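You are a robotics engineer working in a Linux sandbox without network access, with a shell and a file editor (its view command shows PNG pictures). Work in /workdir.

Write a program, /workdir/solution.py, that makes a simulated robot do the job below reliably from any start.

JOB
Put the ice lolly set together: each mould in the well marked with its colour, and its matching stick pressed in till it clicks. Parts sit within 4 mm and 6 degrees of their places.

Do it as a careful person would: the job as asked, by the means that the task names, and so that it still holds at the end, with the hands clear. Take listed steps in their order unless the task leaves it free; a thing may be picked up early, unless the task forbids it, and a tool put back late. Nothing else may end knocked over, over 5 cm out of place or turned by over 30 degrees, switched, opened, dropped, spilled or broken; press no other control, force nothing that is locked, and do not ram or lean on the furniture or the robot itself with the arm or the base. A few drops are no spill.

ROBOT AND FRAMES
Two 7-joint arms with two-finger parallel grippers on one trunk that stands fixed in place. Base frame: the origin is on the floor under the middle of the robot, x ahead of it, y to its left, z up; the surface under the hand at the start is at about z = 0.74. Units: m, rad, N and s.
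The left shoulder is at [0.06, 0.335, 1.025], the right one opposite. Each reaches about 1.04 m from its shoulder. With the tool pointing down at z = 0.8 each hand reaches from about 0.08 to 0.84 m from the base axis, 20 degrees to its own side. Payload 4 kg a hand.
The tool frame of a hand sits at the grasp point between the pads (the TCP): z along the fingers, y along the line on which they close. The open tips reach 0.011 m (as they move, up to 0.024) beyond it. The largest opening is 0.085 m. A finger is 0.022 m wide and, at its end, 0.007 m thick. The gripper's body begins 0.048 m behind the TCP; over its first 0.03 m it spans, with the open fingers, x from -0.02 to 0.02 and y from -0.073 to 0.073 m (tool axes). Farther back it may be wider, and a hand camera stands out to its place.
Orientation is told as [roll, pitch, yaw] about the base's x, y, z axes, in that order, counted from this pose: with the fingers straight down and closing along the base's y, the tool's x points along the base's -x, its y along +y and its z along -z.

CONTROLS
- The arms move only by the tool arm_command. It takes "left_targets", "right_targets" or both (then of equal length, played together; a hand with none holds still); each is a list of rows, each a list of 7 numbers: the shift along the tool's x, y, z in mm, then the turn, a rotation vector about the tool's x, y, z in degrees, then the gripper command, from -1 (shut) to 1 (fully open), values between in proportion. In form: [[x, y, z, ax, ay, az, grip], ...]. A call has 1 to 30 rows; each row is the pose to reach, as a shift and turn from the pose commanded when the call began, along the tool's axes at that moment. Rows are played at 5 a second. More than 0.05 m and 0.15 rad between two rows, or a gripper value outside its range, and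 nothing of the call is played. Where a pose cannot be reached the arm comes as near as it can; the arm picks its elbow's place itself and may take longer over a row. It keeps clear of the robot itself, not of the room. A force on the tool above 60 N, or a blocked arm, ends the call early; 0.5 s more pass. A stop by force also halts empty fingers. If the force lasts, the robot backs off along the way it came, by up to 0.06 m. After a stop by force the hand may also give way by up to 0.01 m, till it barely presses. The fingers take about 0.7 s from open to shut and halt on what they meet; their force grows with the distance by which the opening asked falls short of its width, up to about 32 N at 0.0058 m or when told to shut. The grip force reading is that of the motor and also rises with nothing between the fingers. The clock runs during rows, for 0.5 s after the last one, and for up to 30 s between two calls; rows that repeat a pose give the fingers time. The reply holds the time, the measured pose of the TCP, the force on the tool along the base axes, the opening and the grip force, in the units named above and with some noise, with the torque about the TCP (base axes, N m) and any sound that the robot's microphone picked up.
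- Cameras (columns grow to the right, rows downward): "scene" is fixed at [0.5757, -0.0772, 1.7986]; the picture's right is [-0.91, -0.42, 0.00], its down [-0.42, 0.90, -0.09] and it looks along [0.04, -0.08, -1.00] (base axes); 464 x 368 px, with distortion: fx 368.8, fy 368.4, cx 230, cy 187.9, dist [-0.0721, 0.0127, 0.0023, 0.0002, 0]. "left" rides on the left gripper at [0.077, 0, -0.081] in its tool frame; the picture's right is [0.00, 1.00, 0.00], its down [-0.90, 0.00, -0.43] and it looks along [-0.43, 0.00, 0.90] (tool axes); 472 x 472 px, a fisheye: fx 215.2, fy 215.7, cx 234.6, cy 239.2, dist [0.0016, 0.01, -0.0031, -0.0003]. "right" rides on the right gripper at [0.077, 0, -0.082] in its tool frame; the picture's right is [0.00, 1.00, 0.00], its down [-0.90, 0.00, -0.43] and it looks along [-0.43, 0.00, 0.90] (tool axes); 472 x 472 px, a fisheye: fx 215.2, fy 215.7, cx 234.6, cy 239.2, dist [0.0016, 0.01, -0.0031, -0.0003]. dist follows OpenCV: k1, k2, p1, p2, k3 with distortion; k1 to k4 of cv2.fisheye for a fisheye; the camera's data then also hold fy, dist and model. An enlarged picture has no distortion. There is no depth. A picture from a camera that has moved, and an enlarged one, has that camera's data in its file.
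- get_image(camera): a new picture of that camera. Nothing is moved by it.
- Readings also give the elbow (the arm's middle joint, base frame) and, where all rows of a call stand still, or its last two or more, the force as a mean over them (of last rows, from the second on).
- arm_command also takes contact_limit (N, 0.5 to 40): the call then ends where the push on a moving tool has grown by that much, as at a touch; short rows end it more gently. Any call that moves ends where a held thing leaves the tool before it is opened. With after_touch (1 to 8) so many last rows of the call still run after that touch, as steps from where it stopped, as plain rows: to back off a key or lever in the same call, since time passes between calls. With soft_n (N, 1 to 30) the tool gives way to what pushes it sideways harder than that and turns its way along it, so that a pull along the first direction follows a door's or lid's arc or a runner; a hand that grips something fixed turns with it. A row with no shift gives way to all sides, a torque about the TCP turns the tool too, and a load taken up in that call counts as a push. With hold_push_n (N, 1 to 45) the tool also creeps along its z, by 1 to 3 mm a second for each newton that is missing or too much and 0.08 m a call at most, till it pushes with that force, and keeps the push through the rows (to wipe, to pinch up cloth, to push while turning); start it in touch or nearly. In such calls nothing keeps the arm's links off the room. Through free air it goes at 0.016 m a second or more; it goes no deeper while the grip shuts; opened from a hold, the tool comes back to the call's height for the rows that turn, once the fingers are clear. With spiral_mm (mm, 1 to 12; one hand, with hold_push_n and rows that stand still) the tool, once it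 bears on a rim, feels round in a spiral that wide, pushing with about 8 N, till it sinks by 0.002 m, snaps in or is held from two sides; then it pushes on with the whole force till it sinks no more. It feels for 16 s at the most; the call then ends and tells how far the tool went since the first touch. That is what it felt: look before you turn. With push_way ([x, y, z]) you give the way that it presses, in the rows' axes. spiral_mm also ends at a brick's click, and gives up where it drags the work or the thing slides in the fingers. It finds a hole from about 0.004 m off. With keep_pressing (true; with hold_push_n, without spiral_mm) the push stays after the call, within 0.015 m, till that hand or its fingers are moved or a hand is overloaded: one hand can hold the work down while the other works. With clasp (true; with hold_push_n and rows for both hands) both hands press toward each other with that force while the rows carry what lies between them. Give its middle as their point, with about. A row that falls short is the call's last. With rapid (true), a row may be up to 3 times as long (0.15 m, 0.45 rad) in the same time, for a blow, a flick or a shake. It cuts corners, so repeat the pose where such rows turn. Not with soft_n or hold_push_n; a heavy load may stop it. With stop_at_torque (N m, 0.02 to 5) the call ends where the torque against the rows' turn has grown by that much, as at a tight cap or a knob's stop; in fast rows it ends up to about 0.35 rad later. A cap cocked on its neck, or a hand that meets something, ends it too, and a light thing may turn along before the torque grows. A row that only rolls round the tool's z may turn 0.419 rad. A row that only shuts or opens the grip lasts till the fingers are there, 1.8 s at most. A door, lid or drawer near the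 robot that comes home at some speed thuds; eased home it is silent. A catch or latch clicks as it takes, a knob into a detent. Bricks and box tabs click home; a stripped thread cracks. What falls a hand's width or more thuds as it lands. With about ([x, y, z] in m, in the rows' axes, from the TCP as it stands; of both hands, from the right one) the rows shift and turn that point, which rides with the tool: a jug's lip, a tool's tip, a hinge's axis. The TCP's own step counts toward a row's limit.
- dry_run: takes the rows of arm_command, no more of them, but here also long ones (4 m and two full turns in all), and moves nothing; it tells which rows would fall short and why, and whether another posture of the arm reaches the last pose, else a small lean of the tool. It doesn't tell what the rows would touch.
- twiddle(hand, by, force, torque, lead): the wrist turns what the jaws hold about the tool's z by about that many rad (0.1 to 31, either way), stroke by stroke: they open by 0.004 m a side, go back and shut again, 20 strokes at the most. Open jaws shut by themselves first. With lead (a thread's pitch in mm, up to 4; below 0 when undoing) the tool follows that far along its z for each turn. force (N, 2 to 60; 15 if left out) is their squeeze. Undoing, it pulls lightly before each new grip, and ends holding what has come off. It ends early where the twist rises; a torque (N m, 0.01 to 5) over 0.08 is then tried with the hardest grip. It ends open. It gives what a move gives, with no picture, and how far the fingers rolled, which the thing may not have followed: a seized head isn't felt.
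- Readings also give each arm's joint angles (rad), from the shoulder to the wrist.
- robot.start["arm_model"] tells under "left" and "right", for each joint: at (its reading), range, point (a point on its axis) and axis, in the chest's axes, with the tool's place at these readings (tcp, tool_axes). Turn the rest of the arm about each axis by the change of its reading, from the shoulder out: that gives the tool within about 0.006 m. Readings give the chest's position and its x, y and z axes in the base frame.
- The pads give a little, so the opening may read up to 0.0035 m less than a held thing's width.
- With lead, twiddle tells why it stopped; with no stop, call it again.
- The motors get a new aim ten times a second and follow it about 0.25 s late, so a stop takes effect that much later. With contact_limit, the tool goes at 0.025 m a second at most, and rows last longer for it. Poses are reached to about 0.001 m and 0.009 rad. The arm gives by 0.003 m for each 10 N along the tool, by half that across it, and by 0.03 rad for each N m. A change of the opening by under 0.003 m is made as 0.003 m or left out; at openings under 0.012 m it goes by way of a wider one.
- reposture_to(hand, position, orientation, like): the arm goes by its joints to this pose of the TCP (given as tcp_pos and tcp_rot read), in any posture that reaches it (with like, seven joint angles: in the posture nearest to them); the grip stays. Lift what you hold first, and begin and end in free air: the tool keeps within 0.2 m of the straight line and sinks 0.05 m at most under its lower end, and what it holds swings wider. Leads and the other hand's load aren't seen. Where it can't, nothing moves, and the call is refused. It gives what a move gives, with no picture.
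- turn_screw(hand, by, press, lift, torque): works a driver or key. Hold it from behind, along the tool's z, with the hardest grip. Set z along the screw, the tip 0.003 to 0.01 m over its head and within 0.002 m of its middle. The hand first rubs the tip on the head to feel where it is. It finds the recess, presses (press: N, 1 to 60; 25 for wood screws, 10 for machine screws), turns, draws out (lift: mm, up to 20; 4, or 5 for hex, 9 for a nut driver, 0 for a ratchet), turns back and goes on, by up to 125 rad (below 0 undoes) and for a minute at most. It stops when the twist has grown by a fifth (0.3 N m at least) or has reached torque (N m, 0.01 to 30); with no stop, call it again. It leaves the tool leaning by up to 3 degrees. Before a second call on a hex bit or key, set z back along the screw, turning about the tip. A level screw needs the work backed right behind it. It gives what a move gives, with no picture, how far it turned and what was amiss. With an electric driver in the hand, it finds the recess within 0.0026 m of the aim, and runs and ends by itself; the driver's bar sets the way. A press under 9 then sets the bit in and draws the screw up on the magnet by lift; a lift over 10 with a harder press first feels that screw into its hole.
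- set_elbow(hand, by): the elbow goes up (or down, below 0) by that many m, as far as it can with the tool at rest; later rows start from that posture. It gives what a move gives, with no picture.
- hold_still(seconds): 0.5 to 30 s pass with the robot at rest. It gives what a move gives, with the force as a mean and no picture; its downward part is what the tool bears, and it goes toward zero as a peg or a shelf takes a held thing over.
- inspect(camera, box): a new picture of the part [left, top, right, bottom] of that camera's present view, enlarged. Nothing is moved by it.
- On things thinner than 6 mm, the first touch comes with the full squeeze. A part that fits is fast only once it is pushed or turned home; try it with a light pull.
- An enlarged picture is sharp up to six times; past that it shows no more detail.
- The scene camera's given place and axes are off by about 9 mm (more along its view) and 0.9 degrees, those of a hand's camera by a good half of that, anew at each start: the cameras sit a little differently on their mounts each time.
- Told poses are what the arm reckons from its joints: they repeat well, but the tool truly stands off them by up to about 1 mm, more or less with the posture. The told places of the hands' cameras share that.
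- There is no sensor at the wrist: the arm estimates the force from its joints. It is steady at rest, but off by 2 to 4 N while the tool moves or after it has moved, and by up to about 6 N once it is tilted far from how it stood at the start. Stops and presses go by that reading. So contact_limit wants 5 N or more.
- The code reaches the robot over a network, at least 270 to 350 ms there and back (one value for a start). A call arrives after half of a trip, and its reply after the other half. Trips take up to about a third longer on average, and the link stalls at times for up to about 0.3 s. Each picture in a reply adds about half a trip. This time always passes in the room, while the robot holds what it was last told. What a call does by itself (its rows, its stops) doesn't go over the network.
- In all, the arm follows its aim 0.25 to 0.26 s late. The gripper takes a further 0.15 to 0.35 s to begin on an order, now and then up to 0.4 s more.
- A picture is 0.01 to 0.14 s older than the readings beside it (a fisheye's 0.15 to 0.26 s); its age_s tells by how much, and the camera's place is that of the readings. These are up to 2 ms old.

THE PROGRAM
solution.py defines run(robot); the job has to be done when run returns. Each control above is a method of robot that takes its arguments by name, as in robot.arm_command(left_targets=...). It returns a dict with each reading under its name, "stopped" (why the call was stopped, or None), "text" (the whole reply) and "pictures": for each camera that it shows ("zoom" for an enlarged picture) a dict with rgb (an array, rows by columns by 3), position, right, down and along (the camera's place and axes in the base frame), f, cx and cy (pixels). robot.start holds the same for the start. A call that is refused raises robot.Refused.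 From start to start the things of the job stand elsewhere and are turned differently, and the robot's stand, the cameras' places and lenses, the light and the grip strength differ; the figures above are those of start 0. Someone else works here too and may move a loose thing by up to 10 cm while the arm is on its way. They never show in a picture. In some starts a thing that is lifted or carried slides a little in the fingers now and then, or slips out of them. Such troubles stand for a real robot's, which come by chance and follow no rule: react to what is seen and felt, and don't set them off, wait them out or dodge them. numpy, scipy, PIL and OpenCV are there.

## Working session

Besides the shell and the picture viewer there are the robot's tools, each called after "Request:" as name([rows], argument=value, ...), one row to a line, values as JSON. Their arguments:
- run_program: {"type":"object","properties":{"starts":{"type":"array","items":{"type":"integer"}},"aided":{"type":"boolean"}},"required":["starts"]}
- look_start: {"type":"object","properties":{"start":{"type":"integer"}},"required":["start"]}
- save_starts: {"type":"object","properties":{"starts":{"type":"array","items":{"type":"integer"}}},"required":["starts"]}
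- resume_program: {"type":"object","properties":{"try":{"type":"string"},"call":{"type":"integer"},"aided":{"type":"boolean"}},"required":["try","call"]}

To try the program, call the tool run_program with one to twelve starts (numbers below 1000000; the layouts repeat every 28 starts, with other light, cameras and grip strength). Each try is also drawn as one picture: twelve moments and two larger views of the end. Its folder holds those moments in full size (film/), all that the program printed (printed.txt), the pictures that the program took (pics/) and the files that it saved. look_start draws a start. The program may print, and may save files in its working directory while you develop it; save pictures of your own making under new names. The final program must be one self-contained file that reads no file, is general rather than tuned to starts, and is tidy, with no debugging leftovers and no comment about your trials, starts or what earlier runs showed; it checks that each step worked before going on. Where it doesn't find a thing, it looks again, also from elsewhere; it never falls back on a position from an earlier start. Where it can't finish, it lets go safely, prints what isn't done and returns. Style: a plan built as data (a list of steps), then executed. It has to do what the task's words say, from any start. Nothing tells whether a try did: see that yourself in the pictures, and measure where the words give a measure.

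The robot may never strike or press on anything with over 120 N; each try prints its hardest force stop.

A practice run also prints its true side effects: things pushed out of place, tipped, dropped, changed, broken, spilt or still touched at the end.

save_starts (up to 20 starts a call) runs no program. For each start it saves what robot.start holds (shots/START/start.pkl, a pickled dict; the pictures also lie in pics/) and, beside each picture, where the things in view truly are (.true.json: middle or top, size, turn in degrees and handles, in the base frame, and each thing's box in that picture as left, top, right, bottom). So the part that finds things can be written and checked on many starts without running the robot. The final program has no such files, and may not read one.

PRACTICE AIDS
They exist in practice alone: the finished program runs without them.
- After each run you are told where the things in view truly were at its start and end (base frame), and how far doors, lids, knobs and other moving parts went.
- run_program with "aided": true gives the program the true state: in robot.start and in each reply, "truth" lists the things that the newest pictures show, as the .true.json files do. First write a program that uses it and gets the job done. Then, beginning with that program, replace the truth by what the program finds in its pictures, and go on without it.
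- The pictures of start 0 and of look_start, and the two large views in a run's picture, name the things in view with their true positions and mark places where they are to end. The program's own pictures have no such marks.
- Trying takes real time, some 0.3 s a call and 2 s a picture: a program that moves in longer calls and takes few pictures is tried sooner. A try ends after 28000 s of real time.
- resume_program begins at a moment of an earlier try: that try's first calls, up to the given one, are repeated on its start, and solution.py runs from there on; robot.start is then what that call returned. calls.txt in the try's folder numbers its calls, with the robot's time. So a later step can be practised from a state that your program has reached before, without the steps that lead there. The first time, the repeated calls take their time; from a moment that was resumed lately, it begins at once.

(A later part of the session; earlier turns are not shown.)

```bash
cd /workdir && cat src/f_scene.py src/g_pilot.py
```

```text
# ---------------------------------------------------------------- what is known of the table

def nearest(views, thing):
    """The few views that were taken from nearest to a thing."""
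    distances = [np.linalg.norm(view.pose[:3, 3] - thing.middle()) for view in views]
    return [views[i] for i in np.argsort(distances)[:4] if distances[i] < 0.6]


class Scene:
    """The things on the table; one whose place isn't known, or that is in a hand, has no pose."""

    def __init__(self):
        self.stand, self.leaflet = Thing("stand"), Thing("leaflet")
        self.holders = [Thing("holder", "wood"), Thing("holder", "wood")]
        self.parts = {(kind, colour): Thing(kind, colour) for kind in RESTS for colour in COLOURS}
        self.well_colours = None
        self.stand_lost = False
        self.sure = False

    def loose(self):
        return [self.stand, *self.holders, *self.parts.values()]

    def known(self, without=None):
        return [thing for thing in [self.leaflet, *self.loose()] if thing.pose is not None and thing is not without]

    def obstacles(self, without=None):
        return [TABLE_TOP, *ROOM, *(solid for thing in self.known(without) for solid in thing.boxes())]

    def well(self, colour):
        return self.stand.pose @ frame(WELLS[self.well_colours.index(colour)] + SEAT_HEIGHT * Z)

    def seat(self, part):
        """Where a part belongs: a mould in its well, a stick in its mould."""
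        mould = self.parts["mould", part.colour]
        return mould.pose if part.kind == "stick" and mould.seated else self.well(part.colour)

    def in_place(self, part):
        distance, angle = twin_gap(part.pose @ frame(-0.02 * Z), self.well(part.colour) @ frame(-0.02 * Z))
        return distance < 0.007 and angle < np.radians(10)

    def settle(self, part):
        """Notes whether a part is done with: a mould down in its well, or a stick that clicked into one that is."""
        part.seated = part.pose is not None and (part.clicked or part.kind == "mould") and self.in_place(part)
        if part.seated:
            part.pose = self.well(part.colour)

    def started(self, part):
        """Whether a stick has its blade so deep in its seated mould that the mould grips it."""
        if part.kind == "mould" or part.pose is None or not self.parts["mould", part.colour].seated:
            return False
        offset = inverse(self.seat(part)) @ part.pose
        return np.linalg.norm(carry(offset, -0.03 * Z)[:2]) < 0.0045 and offset[2, 3] < GRIPPED and offset[2, 2] > 0.95

    def riders(self, pose):
        """The parts that sit in the stand, as they stand with it at a pose."""
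        seats = {colour: pose @ frame(well + SEAT_HEIGHT * Z) for colour, well in zip(self.well_colours, WELLS)}
        return [Thing(part.kind, part.colour, seats[part.colour]) for part in self.parts.values() if part.seated]

    def fit_stand(self, pose, views, reach):
        """Fits the stand by its labels and the parts that sit in it."""
        shapes = {colour: [LABEL + site] for colour, site in zip(self.well_colours, LABELS)}
        for rider in self.riders(np.eye(4)):
            shapes[rider.colour] += rider.pieces()
        screens = {colour: moved(pose, [box((-115, -65, 0), (115, 65, 38))])
                   + [solid for rider in self.riders(pose) if rider.colour != colour for solid in rider.boxes()]
                   for colour in shapes}
        others = [thing for thing in self.known(without=self.stand) if not thing.seated]
        return fit_pose(shapes, views, pose, FLAT, reach, others, screens=screens)

    def fit(self, thing, views, reach=0.006):
        if thing is self.stand:
            return self.fit_stand(thing.pose, views, reach)
        guess = self.well(thing.colour) if thing.seated else thing.pose
        spread = FLAT if thing.kind == "holder" else SEATED if thing.seated else LYING
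        return fit_pose({thing.colour: PIECES[thing.kind]}, views, guess, spread, reach, self.known(without=thing))

    def doubts(self, view, point):
        """The things round a point that a view shows not to be where they were."""
        fits = {thing: self.fit(thing, [view]) for thing in self.loose() if thing.pose is not None
                and box_distance(point, thing.boxes()).min() < 0.24
                and np.linalg.norm(thing.middle() - view.pose[:3, 3]) < 0.42}
        for thing, fit in fits.items():  #DEV
            if fit.fails() or fit.holds(0.8, 0.15) and gap(fit.pose, thing.pose)[0] > 0.006: log('doubt', thing, fit, thing.pose, thing.pose[:3, 3], np.linalg.norm(view.pose[:3, 3] - thing.middle()))  #DEV
        return [thing for thing, fit in fits.items()
                if fit.fails() or fit.holds(0.8, 0.15) and gap(fit.pose, thing.pose)[0] > 0.008]

    def place_stand(self, pose):
        """Puts the stand at a pose, with the parts that sit in it."""
        for part in self.parts.values():
            if self.started(part) and not part.seated:
                part.pose = pose @ inverse(self.stand.pose) @ part.pose
        self.stand.pose = pose
        for part in self.parts.values():
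            if part.seated:
                part.pose = self.well(part.colour)

    def refresh_stand(self, views):
        """Checks the stand against the views, and follows it if it was moved; tells whether it isn't lost."""
        fit = self.fit(self.stand, views)
        if fit.seen > 0.1 and fit.agree < 0.75:
            spots = {colour: site + np.outer([-0.014, 0.014], X) for colour, site in zip(self.well_colours, LABELS)}
            for rider in self.riders(np.eye(4)):
                core = [mm(-17, 0, -12), mm(17, 0, -12)] if rider.kind == "mould" else [mm(0, 0, 28)]
                spots[rider.colour] = np.vstack([spots[rider.colour], carry(rider.pose, core)])
            other = self.fit_stand(track_stand(views, self.stand.pose, spots), views, 0.006)
            fit = other if other.holds(fit.agree + 0.1) else fit
        log('stand', fit, self.stand.pose, len(views))  #DEV
        if fit.holds(0.6):
            self.place_stand(fit.pose)
        return fit.holds(0.6) or not fit.fails()

    def refresh(self, views, held=None):
        """Checks all things against the views, and searches them for those that are not where they were."""
        self.stand_lost = not self.refresh_stand(nearest(views, self.stand))
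        if self.stand_lost:
            return
        if self.leaflet.pose is None:
            self.leaflet.pose = find_leaflet(views, self.well_colours)
        for thing in self.loose()[1:]:
            if thing.pose is not None:
                fit = self.fit(thing, nearest(views, thing))
                if fit.fails():
                    thing.pose, thing.seated = None, False
                elif fit.holds(0.7, 0.2):
                    thing.pose = fit.pose
        for colour in ("wood", *COLOURS):
            while wanted := [thing for thing in self.missing(held) if thing.colour == colour]:
                found = search(sorted({thing.kind for thing in wanted}), colour, views, self.known())
                if found is None:
                    break
                next(thing for thing in wanted if thing.kind == found[0]).pose = found[1].pose
        for part in self.parts.values():
            self.settle(part)

    def missing(self, held=None):
        return [thing for thing in self.loose() if thing.pose is None and thing is not held]

    def hints(self, thing, views):
        """Places where a patch of a missing thing's colour shows, the largest first."""
        found = patches(views, thing.kind, thing.colour, self.known())
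        places = []
        for view, blob, _ in sorted(found, key=lambda patch: -len(patch[1])):
            place = view.at_height(blob.mean(axis=0), TABLE + 0.03)[0]
            if all(np.linalg.norm(place - other) > 0.12 for other in places):
                places.append(place)
        return places


# ---------------------------------------------------------------- moving about

SWIVELS = np.linspace(-1.4, 1.4, 15)
SIDE = {"left": 1, "right": -1}
SIGHT = turn(-0.25 * Y) @ Z
OTHER_ARM = {hand: [box((-10, -265 * side, 950), (150, -445 * side, 1500)),
                    box((230, -530 * side, 1050), (420, -710 * side, 1450))] for hand, side in SIDE.items()}


def leaning(position, yaw, lean):
    """A tool pose that points down and by lean ahead, turned by yaw."""
    return frame(position, turn(yaw * Z) @ turn(-lean * Y) @ TOOL_DOWN)


def link_points(joints):
    """Points along the upper arm and the forearm, from the joints' points."""
    shoulder, elbow, wrist = (joints[..., None, i, :] for i in (1, 3, 5))
    shares = np.linspace(0, 1, 5)[:, None]
    return np.concatenate([shoulder + shares[2:] * (elbow - shoulder), elbow + shares[1:] * (wrist - elbow)], axis=-2)


class Pilot:
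    """Finds postures and ways for an arm, and takes it along them; the other arm waits aside."""

    def __init__(self, body, scene):
        self.body, self.scene = body, scene
        self.parked = set()

    def postures(self, hand, paths):
        """For tool paths (n by m poses): the cost of the best way to hold the arm, and its m postures."""
        arm, count = self.body.arms[hand], paths.shape[:2]
        q = arm.solve(paths.reshape(-1, 4, 4), SWIVELS).reshape(*count, len(SWIVELS), 7)
        slack = np.minimum(q - arm.low, arm.high - q)
        bend, wrist = q[..., 3].min(axis=1), np.abs(q[..., 5]).min(axis=1)
        slack = np.delete(slack, 3, axis=-1).min(axis=(1, 3))
        folded = arm.high[3] - q[..., 3].max(axis=1)
        jerk = np.abs(q - q[:, :1]).max(axis=(1, 3))
        cost = (0.4 * np.abs(SWIVELS - 0.4 * SIDE[hand]) + 6 * np.maximum(0, 0.45 - slack)
                + 4 * np.maximum(0, 0.7 - bend) + 4 * np.maximum(0, 0.3 - folded)
                + 3 * np.maximum(0, 0.5 - wrist) + np.maximum(0, jerk - 0.5)
                + 0.1 * np.abs(q[:, 0] - self.body.posture(hand)).max(axis=-1))
        cost[(slack < 0.12) | (bend < 0.22) | (folded < 0.04) | (wrist < 0.15) | (jerk > 1.3)] = np.inf
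        usable = np.isfinite(cost)
        if usable.any():
            links = link_points(arm.forward(q.swapaxes(1, 2)[usable].reshape(-1, 7))[1])
            room = box_distance(links, [TABLE_TOP, *ROOM, ANYTHING, *OTHER_ARM[hand]]).reshape(usable.sum(), -1)
            cost[usable] += np.where(room.min(axis=1) < 0.055, np.inf, 0)
        best = cost.argmin(axis=1)
        return cost.min(axis=1), q[np.arange(count[0]), :, best]

    def raised(self, hand, posture, height):
        """A posture with the tool higher by about that much, drawn in where the arm is at its length."""
        arm = self.body.arms[hand]
        for _ in range(int(np.ceil(height / 0.04))):
            tool = arm.forward(posture)[0][0]
            inward = unit(arm.shoulder - tool[:3, 3]) * (1, 1, 0)
            steps = [shifted(tool, 0.04 * Z + pull * inward) for pull in (0, 0.01, 0.02, -0.02)]
            higher, arrived = arm.refine([posture] * len(steps), np.array(steps), 10)
            usable = arrived & (arm.slack(higher) > 0.05) & (higher[:, 3] > 0.2)
            if not usable.any():
                break
            posture = higher[np.argmax(usable)]
        return posture

    def is_free(self, hand, start, end, obstacles):
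        """Whether the joints can turn evenly between two postures with everything kept well clear."""
        q = np.linspace(start, end, int(np.abs(end - start).max() / 0.04) + 2)
        tools, joints, _ = self.body.arms[hand].forward(q)
        return (clearance(tools, self.body.boxes(hand), obstacles).min() > 0.022
                and box_distance(link_points(joints), obstacles + OTHER_ARM[hand]).min() > 0.045)

    def glide(self, hand, posture):
        """Leads the tool along the way it has when the joints turn evenly to a posture."""
        body, arm = self.body, self.body.arms[hand]
        tools = arm.forward(np.linspace(body.posture(hand), posture, 200))[0]
        steps = [max(np.array(gap(a, b)) / (0.035, 0.095)) for a, b in zip(tools, tools[1:])]
        progress = np.r_[0, np.cumsum(steps)]
        marks = np.linspace(0, progress[-1], int(1.1 * progress[-1]) + 2)[1:]
        kept = body.follow(hand, tools[np.minimum(np.searchsorted(progress, marks), len(tools) - 1)])
        off = np.abs(posture - body.posture(hand)).max()
        if not kept or off > 0.9: log('glide', hand, kept, len(marks), np.round(posture - body.posture(hand), 2))  #DEV
        if not kept:
            self.swing(hand, posture)
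        elif off > 0.45:
            for stop in np.linspace(body.posture(hand), posture, int(off / 0.5) + 2)[1:]:
                body.swing(hand, arm.refine(stop, tools[-1])[0][0])

    def swing(self, hand, posture, splits=3):
        """Has the robot turn the joints to a posture, in halves where it finds the way too wide."""
        start = self.body.posture(hand)
        if self.body.swing(hand, posture):
            return
        if splits == 0:
            raise Setback(f"the {hand} arm found no way")
        self.swing(hand, (start + posture) / 2, splits - 1)
        self.swing(hand, posture, splits - 1)

    def travel(self, hand, goal, posture=None):
        """Takes the tool to a pose: straight up as far as needed, over by the joints, and straight down."""
        body, arm = self.body, self.body.arms[hand]
        if posture is None:
            cost, postures = self.postures(hand, goal[None, None])
            if not np.isfinite(cost[0]):
                raise Setback(f"a pose is out of the {hand} arm's reach")
            posture = postures[0, 0]
        self.parked.discard(hand)
        start, end = body.posture(hand), arm.refine(posture, goal)[0][0]
        middle = self.postures(hand, leaning((0.5, 0.2 * SIDE[hand], 1.08), 0, 0.3)[None, None])[1][0, 0]
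        lifts = (0, 0.04, 0.08, 0.12, 0.2)
        starts, ends = ({lift: self.raised(hand, q, lift) for lift in lifts} for q in (start, end))
        unseen = ([ANYTHING], []) if self.scene.sure else ([ANYTHING],)
        for extra, detour, (rise, fall) in itertools.product(
                unseen, ([], [middle]), sorted(itertools.product(lifts, repeat=2), key=sum)):
            way = [starts[rise], *detour, ends[fall]]
            if all(self.is_free(hand, a, b, self.scene.obstacles() + extra) for a, b in zip(way, way[1:])):
                break
        else:
            raise Setback(f"there is no free way for the {hand} arm")
        if not extra or detour: log('travel', len(extra), len(detour), rise, fall)  #DEV
        if rise:
            body.go(hand, arm.forward(way[0])[0][0])
        for stop in way[1:]:
            self.glide(hand, stop)
        body.go(hand, goal)

    def park(self, hand):
        if hand not in self.parked:
            self.travel(hand, leaning((0.33, 0.62 * SIDE[hand], 1.08), 0.3 * SIDE[hand], 0.1))
            self.parked.add(hand)

    def make_room_for(self, hand):
        self.park(HANDS[1 - HANDS.index(hand)])

    def viewpoints(self, hand, target, count):
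        """Tool poses from which a hand's camera sees a point, as unlike each other as the arm can make them."""
        eye = self.body.cameras[hand][:3, 3]
        grid = np.array(list(itertools.product(np.arange(-np.pi, np.pi, np.pi / 8), (-0.2, 0.05, 0.35, 0.6),
                                               (0.22, 0.27, 0.33, 0.42))))
        poses = np.array([leaning(target, yaw, lean) @ frame(-eye - distance * SIGHT) for yaw, lean, distance in grid])
        cost = self.postures(hand, poses[:, None])[0] + 6 * grid[:, 2]
        cost[clearance(poses, self.body.boxes(hand), [ANYTHING, *self.scene.obstacles()]) < 0.025] = np.inf
        sights, sides = poses[:, :3, :3] @ SIGHT, poses[:, :3, 1]
        novelty, chosen = 2 - 2 * np.linalg.norm(sights + Z, axis=1), []
        while len(chosen) < count and np.isfinite(cost).any():
            best = np.argmin(cost - novelty)
            cost[best] = np.inf
            apart = 4 * np.linalg.norm(sights - sights[best], axis=1) + np.linalg.norm(sides - sides[best], axis=1)
            novelty = np.minimum(novelty, apart) if chosen else np.minimum(apart, 3)
            chosen.append(best)
        return list(poses[chosen])
```

```bash
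cd /workdir && cat mc.py; cat build.sh; cat src/x_rec.py
```

```text
"""Monte Carlo of drops: does the planner find a way?  mc.py N [seed0]"""
import os; os.environ['OPENBLAS_NUM_THREADS']='1'
from t9 import *
from multiprocessing import Pool
def scene_for(s):
    sc=Scene(); sc.well_colours=COLS; hs=iter(sc.holders); sc.sure=True
    for t in world(s):
        if t.kind=='stand': sc.stand.pose=t.pose
        elif t.kind=='holder':
            h=next(hs,None)
            if h: h.pose=t.pose
        else: sc.parts[t.kind,t.colour].pose=t.pose
    for x in (0.87,0.91,0.95,0.99,1.03):
        P=level(x,sc.stand.pose[1,3],-np.pi/2)
        if clearance(P,SOLIDS['leaflet'],[b for t in sc.known() for b in t.boxes()])>0.02: break
    sc.leaflet.pose=P
    return sc
def solve(sc,pl,p):
    o=''
    for i in range(7):
        m=pl.next_move(p)
        if m is None:
            c=pl.clearing_move(p)
            if c is None: return False,o+' NONE'
            c[0].pose=c[1].pose; o+=' (%s)'%c[0]; continue
        o+=' '+m.hand[0].upper()+gname(m.grip)+{'seat':'','rim':'^','table':'_'}[m.place]; p.pose=m.pose
        if m.place=='seat': return True,o
    return False,o+' LOOP'
def setup(seed):
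    rng=np.random.default_rng(seed); s=seed%28; sc=scene_for(s); pl=Planner(Pilot(Body(R(s)),sc),sc)
    far=sc.stand.pose[0,1]>0
    order=[('mould',c) for c in COLOURS]+[('stick',c) for c in (COLOURS if far else COLOURS[3:]+COLOURS[:3])]
    k=rng.integers(12)
    for key in order[:k]: q=sc.parts[key]; q.pose=sc.well(q.colour); q.seated=True
    p=sc.parts[order[k]]
    if p.pose is None: return None
    a,b=p.pose[:2,3].copy(),sc.well(p.colour)[:2,3]
    for _ in range(200):
        xy=a+rng.choice([0,0,rng.random(),rng.random(),1])*(b-a)+rng.normal(0,0.045,2)
        rest=RESTS[p.kind][rng.choice(4,p=[.1,.7,.1,.1]) if p.kind=='mould' else rng.choice(2,p=[.85,.15])]
        on=np.all(np.abs(carry(inverse(sc.stand.pose),[*xy,TABLE])[:2])<(.1,.05))
        P=level(*xy,rng.random()*2*np.pi,TABLE+0.0405*on)@rest
        if clearance(P,SOLIDS[p.kind],sc.obstacles(without=p)[1:])>0: break
    else: return None
    p.pose=P
    return s,k,sc,pl,p,on
def one(seed):
    z=setup(seed)
    if z is None: return None
    s,k,sc,pl,p,on=z; t0=time.process_time()
    near=min((box_distance(p.corners(),t.boxes()).min(),t.kind) for t in sc.known(without=p))
    d='%d L%d k%d %s%s xy %s up %s near %.0f %s:'%(seed,s,k,p.kind,' ON' if on else '',p.pose[:2,3].round(2),p.pose[2,:3].round(1),near[0]*1000,near[1])
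    ok,o=solve(sc,pl,p)
    return ok,p.kind,d+o+' %.0fs'%(time.process_time()-t0)
if __name__=='__main__':
    seeds=range(int(sys.argv[1])) if len(sys.argv)==2 else list(map(int,sys.argv[1:]))
    Rs=[r for r in Pool(2).map(one,seeds,1) if r]; pickle.dump(Rs,open('v/mc.pkl','wb'))
    for k in RESTS: print(k,sum(r[0] for r in Rs if r[1]==k),'of',sum(r[1]==k for r in Rs))
    for r in Rs:
        if not r[0] or len(sys.argv)>2: print(r[2])
#!/bin/bash
# build.sh          -> final solution ;  build.sh dev [extra files] -> with recorder
cd /workdir
if [ "$1" = dev ]; then shift; cat src/[a-w]_*.py "$@" src/x_rec.py > solution.py; else cat src/[a-w]_*.py | grep -v "#DEV" > solution.py; fi
python3 -m py_compile solution.py && wc -l solution.py
LOG=[]
def log(*a):
    out=[]; i=0; a=list(a)
    while i<len(a):
        x=a[i]
        if isinstance(x,Fit):
            D=a[i+1]; out.append('seen %.2f agree %.2f bare %.2f d %s r %s'%(x.seen,x.agree,x.bare,np.round((x.pose[:3,3]-D[:3,3])*1000,1),np.round(np.degrees(turn_vector(x.pose[:3,:3]@D[:3,:3].T)),1))); i+=1
        elif isinstance(x,Move):
            g=x.grip; out.append('%s %.0f/%.0f%s %s %s'%(x.hand,g.width*1000,np.degrees(np.arccos(-g.grasp[2,2]))*np.sign(g.grasp[2,0]+1e-9),'' if np.allclose(g.aim,g.grasp,atol=0.2) else 'skew',x.place,np.round(x.pose[:2,3],3)))
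        elif isinstance(x,(float,np.floating)): out.append('%.4f'%x)
        elif isinstance(x,tuple): out.append(str(np.round(x,4)))
        else: out.append(str(x))
        i+=1
    LOG.append('[%d] '%CALLS[0]+' '.join(out))
CALLS=[0]
_print=print
def print(*a,**k):
    _print(*a,**k); log('>>>>',*a)
import pickle, time, traceback
class Recorder:
    """dev only: logs calls and replies (without pixels) for offline replay"""
    def __init__(s, robot):
        s._r=robot; s.Refused=robot.Refused; s.start=robot.start; s._log=[('start',{},s._strip(robot.start))]
    def _strip(s,o):
        o=dict(o); o['pictures']={k:{**p,'rgb':cv2.imencode('.png',p['rgb'])[1]} for k,p in o.get('pictures',{}).items()}; return o
    def __getattr__(s,name):
        f=getattr(s._r,name)
        def call(**kw):
            CALLS[0]+=1
            try: o=f(**kw)
            except s.Refused as e:
                s._log.append((name,kw,('refused',str(e)))); raise
            s._log.append((name,kw,s._strip(o))); return o
        return call
    def _save(s): pickle.dump(s._log,open('rec.pkl','wb'))
_run=run
def run(robot):
    rec=Recorder(robot); t0=time.process_time()
    try: _run(rec)
    except Exception: traceback.print_exc(file=__import__('sys').stdout)
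    finally:
        rec._save(); open('log.txt','w').write('\n'.join(LOG)+'\n'); print('calls',len(rec._log),'cpu %.0f'%(time.process_time()-t0))
```

```bash
cd /workdir && cat src/d_view.py src/e_fit.py
```

```text
# ---------------------------------------------------------------- pictures

HUES = {"red": (-15, 13), "orange": (13, 30.5), "wood": (30.5, 42), "yellow": (42, 62),
        "green": (95, 155), "blue": (200, 235), "purple": (255, 300)}
PAINT = {name: i + 1 for i, name in enumerate(HUES)}
GREY, UNSURE = 0, len(HUES) + 1


def grey_balance(rgb, guess=None):
    """Channel gains that make the table top grey."""
    pixels = cv2.blur(rgb.astype(np.float32), (5, 5))[::4, ::4].reshape(-1, 3)
    pixels = pixels[(pixels.min(axis=1) > 55) & (pixels.max(axis=1) < 235)]
    tint = np.ones(3) if guess is None else guess
    shares = pixels / pixels.mean(axis=1, keepdims=True)
    for width in (0.2, 0.1, 0.04) if guess is None else (0.04,):
        near = shares[np.abs(shares - tint).max(axis=1) < width]
        if len(near) > 300:
            tint = np.median(near, axis=0)
    return tint


def camera_pose(picture):
    axes = np.array([picture["right"], picture["down"], picture["along"]], float).T
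    return frame(picture["position"], turn(turn_vector(axes)))


class View:
    """One picture with its camera, and each pixel sorted by colour."""

    def __init__(self, picture, camera, tint, mount=np.eye(4)):
        self.camera = camera
        self.told = camera_pose(picture)
        self.pose = self.told @ mount
        self.focus = np.array([picture["f"], picture.get("fy", picture["f"])])
        self.middle = np.array([picture["cx"], picture["cy"]])
        self.model, self.dist = picture.get("model"), picture.get("dist")
        self.blinds = []
        self.rgb = picture["rgb"].astype(np.float32) / grey_balance(picture["rgb"], tint).astype(np.float32)
        hue, saturation, value = cv2.split(cv2.cvtColor(cv2.GaussianBlur(self.rgb, (0, 0), 0.8), cv2.COLOR_RGB2HSV))
        hue = (hue + 40) % 360 - 40
        self.value = value
        self.paint = np.where((saturation < 0.17) & (value > 50), GREY, UNSURE).astype(np.uint8)
        self.tone = np.zeros_like(self.paint)
        for name, (low, high) in HUES.items():
            self.tone[(saturation * value > 6) & (hue >= low) & (hue < high)] = PAINT[name]
        coloured = (self.tone > 0) & (saturation > np.where(hue < 70, 0.39, 0.27)) & (saturation * value > 9)
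        self.paint[coloured] = self.tone[coloured]
        self.saturation = saturation

    def project(self, points, pose=None):
        pose = self.pose if pose is None else pose
        local = (points - pose[:3, 3]) @ pose[:3, :3]
        if self.model == "fisheye":
            radius = np.maximum(np.hypot(local[..., 0], local[..., 1]), 1e-9)
            angle = np.arctan2(radius, local[..., 2])
            bent = angle * np.polyval([*self.dist[::-1], 1], np.minimum(angle, 1.3) ** 2)
            return local[..., :2] * (bent / radius)[..., None] * self.focus + self.middle
        flat = local[..., :2] / np.maximum(local[..., 2:], 1e-4)
        if self.dist is not None:
            k1, k2, p1, p2, k3 = self.dist
            x, y = flat[..., 0], flat[..., 1]
            r2 = np.minimum(x * x + y * y, 1.6)
            gain = 1 + r2 * (k1 + r2 * (k2 + r2 * k3))
            flat = np.stack([x * gain + 2 * p1 * x * y + p2 * (r2 + 2 * x * x),
                             y * gain + 2 * p2 * x * y + p1 * (r2 + 2 * y * y)], axis=-1)
        return flat * self.focus + self.middle

    def rays(self, pixels):
        flat = (np.asarray(pixels, float).reshape(-1, 2) - self.middle) / self.focus
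        if self.model == "fisheye":
            bent = np.linalg.norm(flat, axis=1, keepdims=True)
            angle = bent
            for _ in range(4):
                angle = bent / np.polyval([*self.dist[::-1], 1], np.minimum(angle, 1.3) ** 2)
            local = np.c_[unit(flat) * np.sin(angle), np.cos(angle)]
        else:
            if self.dist is not None:
                flat = cv2.undistortPoints(flat[:, None], np.eye(3), np.array(self.dist, float))[:, 0]
            local = unit(np.c_[flat, np.ones(len(flat))])
        return local @ self.pose[:3, :3].T

    def at_height(self, pixels, height):
        rays = self.rays(pixels)
        return self.pose[:3, 3] + rays * (height - self.pose[2, 3]) / np.minimum(rays[:, 2:], -1e-3)

    def inside(self, pixels, border=1):
        size = np.array(self.paint.shape[::-1])
        fits = np.all((pixels >= border) & (pixels <= size - 1 - border), axis=-1)
        if self.model == "fisheye":
            fits &= np.linalg.norm(pixels - self.middle, axis=-1) < size[0] / 2 - 4 - border
        return fits

    def index(self, pixels):
        spots = np.clip(np.rint(pixels), 0, np.array(self.paint.shape[::-1]) - 1).astype(int)
        return spots[..., 1], spots[..., 0]

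    def paint_at(self, pixels):
        return np.where(self.inside(pixels), self.paint[self.index(pixels)], UNSURE)

    def strength(self, colour, pixels):
        index = self.index(pixels)
        return np.where(self.tone[index] == PAINT[colour], self.saturation[index], 0)

    def scale_at(self, point):
        """Pixels to a metre at a point."""
        return self.focus[0] / np.linalg.norm(point - self.pose[:3, 3])

    def covered_by(self, pieces):
        """The pixels that some convex pieces cover, with a little rim."""
        mask = np.zeros_like(self.paint)
        for piece in pieces:
            corners = cv2.convexHull(np.rint(np.clip(self.project(piece), -2000, 2000)).astype(np.int32))
            cv2.fillConvexPoly(mask, corners, 1)
            cv2.polylines(mask, [corners], True, 1, int(3 + 0.002 * self.scale_at(piece[0])))
        return mask > 0

    def blobs(self, colour, least=12, without=()):
        """The pixel lists of the patches of one colour, but for what some convex pieces account for."""
        mask = cv2.medianBlur(((self.paint == PAINT[colour]) & ~self.covered_by(without)).astype(np.uint8), 3)
        count, index, stats, _ = cv2.connectedComponentsWithStats(mask)
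        return [np.argwhere(index == i)[:, ::-1].astype(float) for i in range(1, count) if stats[i, 4] >= least]


def hidden(eye, points, boxes, margin=0.0):
    """Which points lie behind or inside one of the boxes (pose, half size), seen from the eye."""
    if not boxes:
        return np.zeros(len(points), bool)
    poses, halves = stacked(boxes)
    halves = halves[:, None] + margin
    start = (eye - poses[:, None, :3, 3]) @ poses[:, :3, :3]
    way = (points - eye) @ poses[:, :3, :3]
    way[np.abs(way) < 1e-9] = 1e-9
    one, other = (-halves - start) / way, (halves - start) / way
    enter, leave = np.minimum(one, other).max(axis=2), np.maximum(one, other).min(axis=2)
    return ((enter < leave) & (enter < 1) & (enter > 0)).any(axis=0)


def outline(pieces, eye, spacing, twins=()):
    """Points on the silhouette of convex pieces, and the outward direction at each.

    Twins are other pieces of the same colour, against which no edge shows."""
    ahead = unit(np.mean([piece.mean(axis=0) for piece in pieces], axis=0) - eye)
    across = unit(np.cross(ahead, X if abs(ahead[0]) < 0.8 else Y))
    axes = np.array([across, np.cross(ahead, across), ahead])

    def flatten(points):
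        local = (points - eye) @ axes.T
        return local[:, :2] / np.maximum(local[:, 2:], 1e-3)

    rims = []
    for piece in [*pieces, *twins]:
        rims.append(piece[cv2.convexHull(flatten(piece).astype(np.float32), returnPoints=False)[:, 0]])
    points, outward, owner = [], [], []
    for i, rim in enumerate(rims[:len(pieces)]):
        sides = np.roll(rim, -1, axis=0) - rim
        normals = np.cross(sides, unit(rim - eye))
        lengths = np.linalg.norm(normals, axis=1)
        ends = np.cumsum(lengths)
        marks = np.arange(spacing / 2, ends[-1], spacing)
        side = np.searchsorted(ends, marks)
        points.append(rim[side] + sides[side] * (1 - (ends[side] - marks) / lengths[side])[:, None])
        outward.append(unit(normals[side]))
        owner.append(np.full(len(side), i))
    points, outward, owner = np.concatenate(points), np.concatenate(outward), np.concatenate(owner)
    free = np.ones(len(points), bool)
    probes = flatten(points + 0.0012 * outward)
    for i, rim in enumerate(rims):
        corners = flatten(rim)
        sides, offsets = np.roll(corners, -1, axis=0) - corners, probes[:, None] - corners
        covered = (sides[:, 0] * offsets[..., 1] - sides[:, 1] * offsets[..., 0] > 0).all(axis=1)
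        free &= ~covered | (owner == i)
    return points[free], outward[free]


def find_edges(view, colour, points, outward, reach):
    """Where the colour really ends near each outline point: which were found, image normals, pixels."""
    pixels = view.project(points)
    normals = unit(view.project(points + 1e-4 * outward) - pixels)
    steps = np.arange(-np.ceil(reach) - 3, np.ceil(reach) + 4)
    own = view.strength(colour, pixels[:, None] + steps[:, None] * normals[:, None])
    before, after = (own[:, :-5] + own[:, 1:-4]) / 2, (own[:, 4:-1] + own[:, 5:]) / 2
    half = (before + after) / 2
    ends = (before > 0.16) & (after < 0.45 * before) & (own[:, 2:-3] >= half) & (own[:, 3:-2] < half)
    places = steps[2:-3] + 0.5
    rough = pixels + places[np.argmin(np.where(ends, np.abs(places), 1e9), axis=1)][:, None] * normals
    fine = np.arange(-3.5, 3.01, 0.5)
    spots = (rough[:, None] + fine[:, None] * normals[:, None]).astype(np.float32)
    profile = cv2.remap(view.rgb, spots[..., 0], spots[..., 1], cv2.INTER_LINEAR)
    profile -= 0.85 * profile.mean(axis=2, keepdims=True)
    inner, outer = profile[:, :2].mean(axis=1), profile[:, -2:].mean(axis=1)
    contrast = np.maximum(np.sum((inner - outer) ** 2, axis=1), 1e-6)
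    share = np.einsum("nsc,nc->ns", profile - outer[:, None], inner - outer) / contrast[:, None]
    edge = fine[0] - 0.25 + 0.5 * np.clip(2 * share - 0.5, 0, 1).sum(axis=1)
    found = ends.any(axis=1) & (contrast > 100) & view.inside(rough, 4)
    return found, normals, rough + edge[:, None] * normals


SWELL = 0.0003
STRETCH = 0.008


@dataclass
class Fit:
    """A pose and the length of its outline in sight, with the shares of that on edges and on bare ground."""
    pose: np.ndarray
    seen: float
    agree: float
    bare: float

    def holds(self, agree=0.6, seen=0.06):
        return self.agree >= agree and self.seen >= seen

    def fails(self):
        return self.seen > 0.1 and (self.agree < 0.35 or self.bare > 0.12 and self.agree < 0.75)


def fit_pose(shapes, views, guess, spread, reach, others=(), axes=np.eye(3), screens=None):
    """Draws the pose of shapes (colour: convex pieces) to the edges in the views.

    Spread tells how far it may shift along and turn about the axes. Other things may be in the way,
    and for each colour some further boxes, the screens.
    The whole outline may look a little swollen or shrunk, which is the seventh unknown."""
    pose, swell, basis = guess.copy(), 0.0, block_diag(axes, axes, 1)
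    prior = basis @ np.diag(1 / np.r_[spread, SWELL] ** 2) @ basis.T
    blinds = [solid for thing in others for solid in thing.boxes()]
    twins = {colour: [piece for thing in others if thing.colour == colour for piece in thing.pieces()]
             for colour in shapes}
    for width in [reach, reach, 0.6 * reach, 0.35 * reach, min(0.002, reach), 0.0012, 0.0012]:
        normal, pull, seen, good, bare = np.zeros((7, 7)), np.zeros(7), 1e-9, 0.0, 0.0
        for view, (colour, pieces) in itertools.product(views, shapes.items()):
            eye, scale = view.pose[:3, 3], view.scale_at(pose[:3, 3])
            spacing, pixels = max(0.002, 2 / scale), max(width * scale, 2.0)
            points, outward = outline([carry(pose, piece) for piece in pieces], eye, spacing, twins[colour])
            covers = [*view.blinds, *blinds, *(screens[colour] if screens else ())]
            clear = view.inside(view.project(points), 5) & ~hidden(eye, points, covers)
            points, outward = points[clear], outward[clear]
            if len(points) == 0:
                continue
            found, normals, edges = find_edges(view, colour, points, outward, pixels)
            here = view.project(points)
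            miss = np.sum(normals * (here - edges), axis=1) + swell * scale
            slope = np.stack([np.sum(normals * (view.project(points + 1e-5 * a) - here), axis=1)
                              for a in (X, Y, Z)], axis=1) / 1e-5
            jacobian = np.c_[slope, np.cross(points - pose[:3, 3], slope), np.full(len(points), scale)]
            weight = found / (1 + (miss / (0.4 * pixels)) ** 2) / (0.8 + 0.0003 * scale) ** 2 * spacing / STRETCH
            normal += jacobian.T @ (jacobian * weight[:, None])
            pull += jacobian.T @ (weight * miss)
            matched = found & (np.abs(miss) < max(1.2, 0.001 * scale))
            within = view.paint_at(here - 2 * normals)
            seen += spacing * np.sum(matched | np.isin(within, (GREY, UNSURE, PAINT[colour])))
            good += spacing * np.sum(matched)
            bare += spacing * np.sum(~matched & (within == GREY))
        away = np.r_[pose[:3, 3] - guess[:3, 3], turn_vector(pose[:3, :3] @ guess[:3, :3].T), swell]
        step = -np.linalg.solve(normal + prior + 1e-3 * np.diag(np.diag(normal)), pull + prior @ away)
        pose, swell = frame(pose[:3, 3] + step[:3], turn(step[3:6]) @ pose[:3, :3]), swell + step[6]
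    return Fit(pose, seen, good / seen, bare / seen)
```

```bash
cd /workdir && cat src/e_pattern.py src/e_search.py; cat st.py rv.py rp.py
```

```text
# ---------------------------------------------------------------- finding the stand and the leaflet

PLATE = np.array([mm(x, y, 40) for x in (-109, -37.5, 37.5, 109) for y in (-55, -30, 3, 36, 59)]
                 + [mm(x, 59, 40) for x in (-75, 0, 75)])
PART_PAINTS = [PAINT[colour] for colour in COLOURS]


def pattern_poses(view, sites):
    """Level poses that lay two neighbouring sites on two colour patches of the view."""
    centres = [blob.mean(axis=0) for colour in COLOURS for blob in view.blobs(colour, 6)]
    poses = []
    for one, other in itertools.combinations(sites, 2) if centres else ():
        step = other - one
        if np.linalg.norm(step) > 0.105:
            continue
        first, second = view.at_height(centres, TABLE + one[2]), view.at_height(centres, TABLE + other[2])
        steps = second - first[:, None]
        for a, b in np.argwhere(np.abs(np.linalg.norm(steps, axis=2) / np.linalg.norm(step) - 1) < 0.09):
            axes = turn((np.arctan2(steps[a, b, 1], steps[a, b, 0]) - np.arctan2(step[1], step[0])) * Z)
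            poses.append(frame((first[a] + second[b] - axes @ (one + other)) / 2, axes))
    return np.reshape(poses, (-1, 4, 4))


def pixels_of(view, poses, points):
    """Where points (any shape by 3) that ride on each of the poses appear in the view."""
    placed = np.reshape(points, (-1, 3)) @ poses[:, :3, :3].transpose(0, 2, 1) + poses[:, None, :3, 3]
    return view.project(placed).reshape(len(poses), *np.shape(points)[:-1], 2)


def find_stand(views):
    """The pose of the empty stand and the colour at each well, or None."""
    best, found = 0, None
    for view in views:
        poses = pattern_poses(view, LABELS)
        paints = view.paint_at(pixels_of(view, poses, LABELS[:, None] + np.outer([-0.012, 0, 0.012], X)))
        paints = np.where((paints == paints[..., :1]).all(axis=2), paints[..., 0], UNSURE)
        plate = pixels_of(view, poses, PLATE)
        white = np.where(view.paint_at(plate) == GREY, view.value[view.index(plate)], 0)
        wells = view.value[view.index(pixels_of(view, poses, WELLS))]
        for i in np.flatnonzero(np.all([(paints == paint).any(axis=1) for paint in PART_PAINTS], axis=0)):
            brightest = np.percentile(white[i], 80) + 1
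            plain = np.mean(white[i] > 0.88 * brightest)
            score = 4 * plain - np.mean(wells[i] > 0.92 * brightest)
            if score > best and plain > 0.8:
                best, found = score, (poses[i], [COLOURS[PART_PAINTS.index(paint)] for paint in paints[i]])
    return found


def track_stand(views, pose, spots):
    """The stand's likeliest pose round an earlier one, from spots on it (colour: points) that show their colour."""
    maps = [(view, points, cv2.distanceTransform(np.uint8(view.paint != PAINT[colour]), cv2.DIST_L2, 3))
            for view in views for colour, points in spots.items()]
    for count, step, turns, angle, blur in ((13, 0.01, 18, np.pi / 18, 0.015), (5, 0.002, 6, 0.02, 0.005)):
        shifts = np.array(list(itertools.product(np.arange(-count, count + 1) * step, repeat=2)))
        axes = many_turns(Z, np.arange(-turns, turns) * angle)
        poses = np.tile(pose, (len(shifts), len(axes), 1, 1))
        poses[..., :2, 3] += shifts[:, None]
        poses[..., :3, :3] = axes @ pose[:3, :3]
        poses, score = poses.reshape(-1, 4, 4), 0
        for view, points, distances in maps:
            pixels = pixels_of(view, poses, points)
            near = np.maximum(0, 1 - distances[view.index(pixels)] / view.scale_at(pose[:3, 3]) / blur)
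            score = score + np.mean(near * view.inside(pixels), axis=1)
        pose = poses[np.argmax(score)]
    return pose


def find_leaflet(views, colours):
    """The leaflet's pose, from its picture of the six wells, or None."""
    poses = np.concatenate([pattern_poses(view, PATCHES) for view in views])
    poses = poses[poses[:, 0, 1] > 0.8]
    spots = PATCHES[:, None] + np.outer([-0.011, 0, 0.011], X)
    wanted = np.array([PAINT[colour] for colour in colours])[:, None]
    shares = np.array([(view.paint_at(pixels_of(view, poses, spots)) == wanted).mean(axis=(1, 2)) for view in views])
    if len(poses) == 0 or shares.max() < 0.7:
        return None
    scores = (shares ** 2).sum(axis=0)
    mean = poses[scores > 0.75 * scores.max()].mean(axis=0)
    return level(*mean[:2, 3], heading(mean))


def quad_middles(corners):
    """The centres of area of four-sided figures (n by 4 by 2), and their areas."""
    following = np.roll(corners, -1, axis=1)
    cross = corners[..., 0] * following[..., 1] - corners[..., 1] * following[..., 0]
    total = cross.sum(axis=1)
    return np.sum((corners + following) * cross[..., None], axis=1) / (3 * total[:, None]), np.abs(total) / 2


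def whole_labels(view, stand, colours):
    """The labels that a view shows whole: their corners on the stand, and their middle pixels."""
    labels, middles = [], []
    for site, colour in zip(LABELS, colours):
        corners, place = view.project(carry(stand, LABEL + site)), carry(stand, site)
        area = quad_middles(corners[None])[1][0]
        for blob in view.blobs(colour) if area > 60 and view.inside(corners).all() else ():
            near = np.linalg.norm(view.at_height(blob.mean(axis=0), place[2]) - place) < 0.03
            convex = len(blob) > 0.97 * cv2.contourArea(cv2.convexHull(blob.astype(np.float32)))
            if near and convex and 0.78 < len(blob) / area < 1.45:
                labels.append(LABEL + site)
                middles.append(blob.mean(axis=0))
    return np.array(labels), np.array(middles)


def find_mount(views, stand, colours):
    """How a camera sits on its hand, from its views of the stand's labels, and the stand's pose with it.

    Returns None if the views are too few or don't agree."""
    sightings = [(view, *whole_labels(view, stand, colours)) for view in views]
    sightings = [sighting for sighting in sightings if len(sighting[1]) >= 3]
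    if len(sightings) < 3:
        return None
    spread = np.r_[[0.008] * 3, [0.015] * 3, 0.03, 0.03, 0.001, 0.001, 0.001, 0.1,
                   ([0.0002] * 3 + [0.0005] * 3) * len(sightings)]

    def misses(x):
        placed, result = stand @ nudge(x[6:12]), []
        for (view, labels, middles), sway in zip(sightings, x[12:].reshape(-1, 6)):
            corners = view.project(carry(placed, labels), view.told @ nudge(sway) @ nudge(x[:6]))
            result.append((quad_middles(corners)[0] - middles).ravel())
        return np.concatenate(result)

    x = np.zeros(len(spread))
    weights = np.ones_like(misses(x))
    for _ in range(4):
        x = least_squares(lambda x: np.r_[weights * misses(x * spread), x], x).x
        weights = 1 / np.hypot(0.2, 0.7 * misses(x * spread))
    x *= spread
    return (nudge(x[:6]), stand @ nudge(x[6:12])) if np.median(np.abs(misses(x))) < 0.6 else None


# ---------------------------------------------------------------- finding parts and holders

COMPASS = np.array([[np.cos(angle), np.sin(angle)] for angle in np.arange(16) * np.pi / 8])
PATCH_AREAS = {"mould": (2e-4, 7e-3), "stick": (2e-4, 7e-3), "holder": (3e-3, 3e-2)}
LOOSE = (0.02, 0.02, 0.02, 0.4, 0.4, 0.4)
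LYING = (0.015, 0.015, 0.0015, 0.04, 0.04, 0.25)
FLAT = (0.02, 0.02, 0.001, 0.002, 0.002, 0.2)
SEATED = (0.0025, 0.0025, 0.0008, 0.008, 0.008, 0.03)


def orientations(kind):
    """The ways in which a thing of this kind may be turned, its usual ones more closely spaced."""
    yaws = many_turns(Z, np.arange(36) * np.pi / 18)
    if kind == "holder":
        return yaws[:18]
    steps = np.arange(160) + 0.5
    tilts = many_turns(Z, 2.39996 * steps) @ many_turns(X, np.arccos(1 - steps / 80))
    any_way = (tilts[:, None] @ many_turns(Z, np.arange(8) * np.pi / 8)).reshape(-1, 3, 3)
    return np.concatenate([*(yaws @ rest[:3, :3] for rest in RESTS[kind]), any_way])


def twin_gap(a, b):
    """Distance and angle between two poses of a thing that looks the same after half a turn."""
    return min(gap(a, b), gap(a, b @ HALF_TURN), key=lambda both: both[1])


def over_table(point):
    return 0.2 < point[0] < 1.0 and -0.98 < point[1] < 0.68 and TABLE - 0.008 < point[2] < TABLE + 0.17


def patches(views, kind, colour, others):
    """The colour patches (view, pixels, sight line) that may be such a thing and are none of the others."""
    known = [piece for thing in others if thing.colour == colour for piece in thing.pieces()]
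    printed = [solid for thing in others if thing.kind == "leaflet" for solid in thing.boxes()]
    labels = [label for thing in others if thing.kind == "stand" for label in carry(thing.pose, LABELS)]
    least, most = PATCH_AREAS[kind]
    result = []
    for view in views:
        for blob in view.blobs(colour, without=known):
            middle = (blob.min(axis=0) + blob.max(axis=0)) / 2
            point = view.at_height(middle, TABLE + 0.04)[0]
            if (over_table(point) and least < len(blob) / view.scale_at(point) ** 2 < most
                    and not hidden(view.pose[:3, 3], point[None], printed)[0]
                    and all(np.linalg.norm(point - label) > 0.008 for label in labels)):
                result.append((view, blob, view.rays(middle)[0]))
    return result


def meetings(found):
    """Points where the sight lines of patches from several views meet, each with its patches, best first."""
    eyes, rays = np.array([view.pose[:3, 3] for view, _, _ in found]), np.array([ray for _, _, ray in found])
    across = np.eye(3) - rays[:, :, None] * rays[:, None]
    result = []
    for pair in map(list, itertools.combinations(range(len(found)), 2)):
        if abs(rays[pair[0]] @ rays[pair[1]]) > 0.99 or np.linalg.norm(eyes[pair[0]] - eyes[pair[1]]) < 0.03:
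            continue
        point = np.linalg.solve(across[pair].sum(axis=0), np.einsum("nij,nj->i", across[pair], eyes[pair]))
        misses = np.linalg.norm(np.einsum("nij,nj->ni", across, point - eyes), axis=1)
        if over_table(point) and misses[pair].max() < 0.016:
            members = np.flatnonzero(misses < 0.022)
            result.append((np.sum(0.03 - misses[members]), point, [found[i] for i in members]))
    distinct = []
    for _, point, members in sorted(result, key=lambda entry: -entry[0]):
        if all(np.linalg.norm(point - other) > 0.035 for other, _ in distinct):
            distinct.append((point, sorted(members, key=lambda patch: -len(patch[1]))[:4]))
    return distinct


def likely_poses(kind, point, members, count=4):
    """The poses near a point whose extents match those of the patches best, each with its mean miss."""
    corners = np.concatenate(PIECES[kind])
    middle = (corners.min(axis=0) + corners.max(axis=0)) / 2
    turns = orientations(kind)
    placed = (corners[ConvexHull(corners).vertices] - middle) @ turns.transpose(0, 2, 1) + point
    slopes, misses = [], []
    for view, blob, _ in members:
        scale = view.scale_at(point)
        slopes.append(COMPASS @ (view.project(point + 1e-3 * np.eye(3)) - view.project(point)).T / 1e-3 / scale)
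        misses.append(((blob @ COMPASS.T).max(axis=0) - (view.project(placed) @ COMPASS.T).max(axis=1)) / scale)
    slopes, misses = np.vstack(slopes), np.hstack(misses)
    weights = np.ones_like(misses)
    for _ in range(4):
        normal = np.einsum("hm,mi,mj->hij", weights, slopes, slopes) + 1e-3 * np.eye(3)
        shifts = np.linalg.solve(normal, ((weights * misses) @ slopes)[..., None])[..., 0]
        left = np.abs(misses - shifts @ slopes.T)
        weights = 1 / (1 + (left / 0.003) ** 2)
    sunk = np.maximum(0, TABLE - 0.004 - placed[..., 2].min(axis=1) - shifts[:, 2])
    costs = np.minimum(left, 0.008).mean(axis=1) + 0.2 * sunk
    chosen = []
    for i in np.argsort(costs)[:80]:
        pose = frame(point + shifts[i] - turns[i] @ middle, turns[i])
        if len(chosen) < count and all(twin_gap(pose, other)[1] > 0.4 for _, other in chosen):
            chosen.append((costs[i], pose))
    return chosen


def search(kinds, colour, views, others):
    """The best match (kind, fit) for a thing of one colour that is none of the others, or None."""
    found = patches(views, kinds[0], colour, others)
    best = None
    for point, members in meetings(found)[:6] if found else ():
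        guesses = [(cost, kind, pose) for kind in kinds for cost, pose in likely_poses(kind, point, members)]
        for cost, kind, pose in sorted(guesses, key=lambda guess: guess[0]):
            if cost > 0.006:
                break
            if kind == "holder":
                pose[2, 3] = TABLE
            fit = fit_pose({colour: PIECES[kind]}, [view for view, _, _ in members], pose,
                           FLAT if kind == "holder" else LOOSE, 0.008, others)
            above = min(carry(fit.pose, piece)[:, 2].min() for piece in PIECES[kind]) > TABLE - 0.005
            needed = best[1].agree if best else 0.45 if kind == "holder" else 0.62
            if above and fit.holds(needed, 0.2) and not fit.fails():
                best = kind, fit
                if fit.agree > 0.9:
                    return best
    return best


"""state of a recorded run at a call, by replay with the run's own code"""
from rp import *
import glob,io,contextlib
class Stop(BaseException): pass
def state(run,start,call,hook=None):
    d=glob.glob('/workdir/runs/%03d_start%s'%(int(run),start))[0]
    G={}; exec(open(d+'/solution.py').read().split('import pickle, time, traceback')[0],G)
    r=Replay(run,start); jobs=[]
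    init=G['Job'].__init__
    def i2(s,robot): init(s,robot); jobs.append(s)
    G['Job'].__init__=i2
    r.L=r.L[:call]
    if hook: hook(G,r)
    try:
        with contextlib.redirect_stdout(io.StringIO()): G['run'](r)
    except End as e:
        if 'over' not in str(e): print(e)
    return G,jobs[0]
"""rv.py RUN START CALL FROM: replay, printing what each refresh does"""
import os; os.environ['OPENBLAS_NUM_THREADS']='1'
from st import *
import sys
run,st,call,frm=sys.argv[1],sys.argv[2],int(sys.argv[3]),int(sys.argv[4]); OUT=[]; KEEP={}
def hook(G,r):
    S=G['Scene']; rf=S.refresh; ft=S.fit
    def fit(s,t,views,*a,**k):
        f=ft(s,t,views,*a,**k)
        if r.i>=frm and KEEP.get('in') and (f.fails() or t.kind=='stand'): OUT.append('   fit %s n=%d seen %.2f agree %.2f bare %.2f d %s'%(t,len(views),f.seen,f.agree,f.bare,np.round(1000*(f.pose[:3,3]-t.pose[:3,3]),1)))
        return f
    def refresh(s,views,held=None):
        KEEP['in']=True; rf(s,views,held); KEEP['in']=False
        if r.i>=frm:
            OUT.append('%d refresh %d views; stand %s missing %s; seated %s'%(r.i,len(views),None if s.stand.pose is None else np.round(G['as_vector'](s.stand.pose),3)[[0,1,2,5]],[str(t) for t in s.missing(held)],''.join(t.colour[0].upper() if t.kind=='stick' else t.colour[0] for t in s.parts.values() if t.seated)))
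            KEEP.setdefault('views',{})[r.i]=views
    S.refresh=refresh; S.fit=fit
if __name__=='__main__':
    G,job=state(run,st,call,hook); print('\n'.join(OUT))
import pickle,glob,cv2,numpy as np,warnings
np.set_printoptions(precision=4,suppress=True,linewidth=170)
def source(files=None):
    return ''.join(open(f).read() for f in files or sorted(glob.glob('/workdir/src/[a-w]_*.py')))
def load(run,start=None):
    d=glob.glob('/workdir/runs/%03d_start%s'%(int(run),'*' if start is None else start))[0]
    L=pickle.load(open(d+'/rec.pkl','rb'))
    for n,kw,o in L:
        if isinstance(o,dict):
            for p in o['pictures'].values(): p['rgb']=cv2.imdecode(p['rgb'],cv2.IMREAD_UNCHANGED)
    return L
class End(BaseException): pass
class Replay:
    class Refused(Exception): pass
    def __init__(s,run,start=None,loose=False):
        s.L=load(run,start); s.start=s.L[0][2]; s.i=0; s.loose=loose
    def __getattr__(s,name):
        def call(**kw):
            s.i+=1
            if s.i>=len(s.L): raise End('log over')
            n,k,o=s.L[s.i]
            if n!=name: raise End(f'diverged at {s.i}: {name} vs {n}')
            if isinstance(o,tuple): raise s.Refused(o[1])
            return o
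        return call
```

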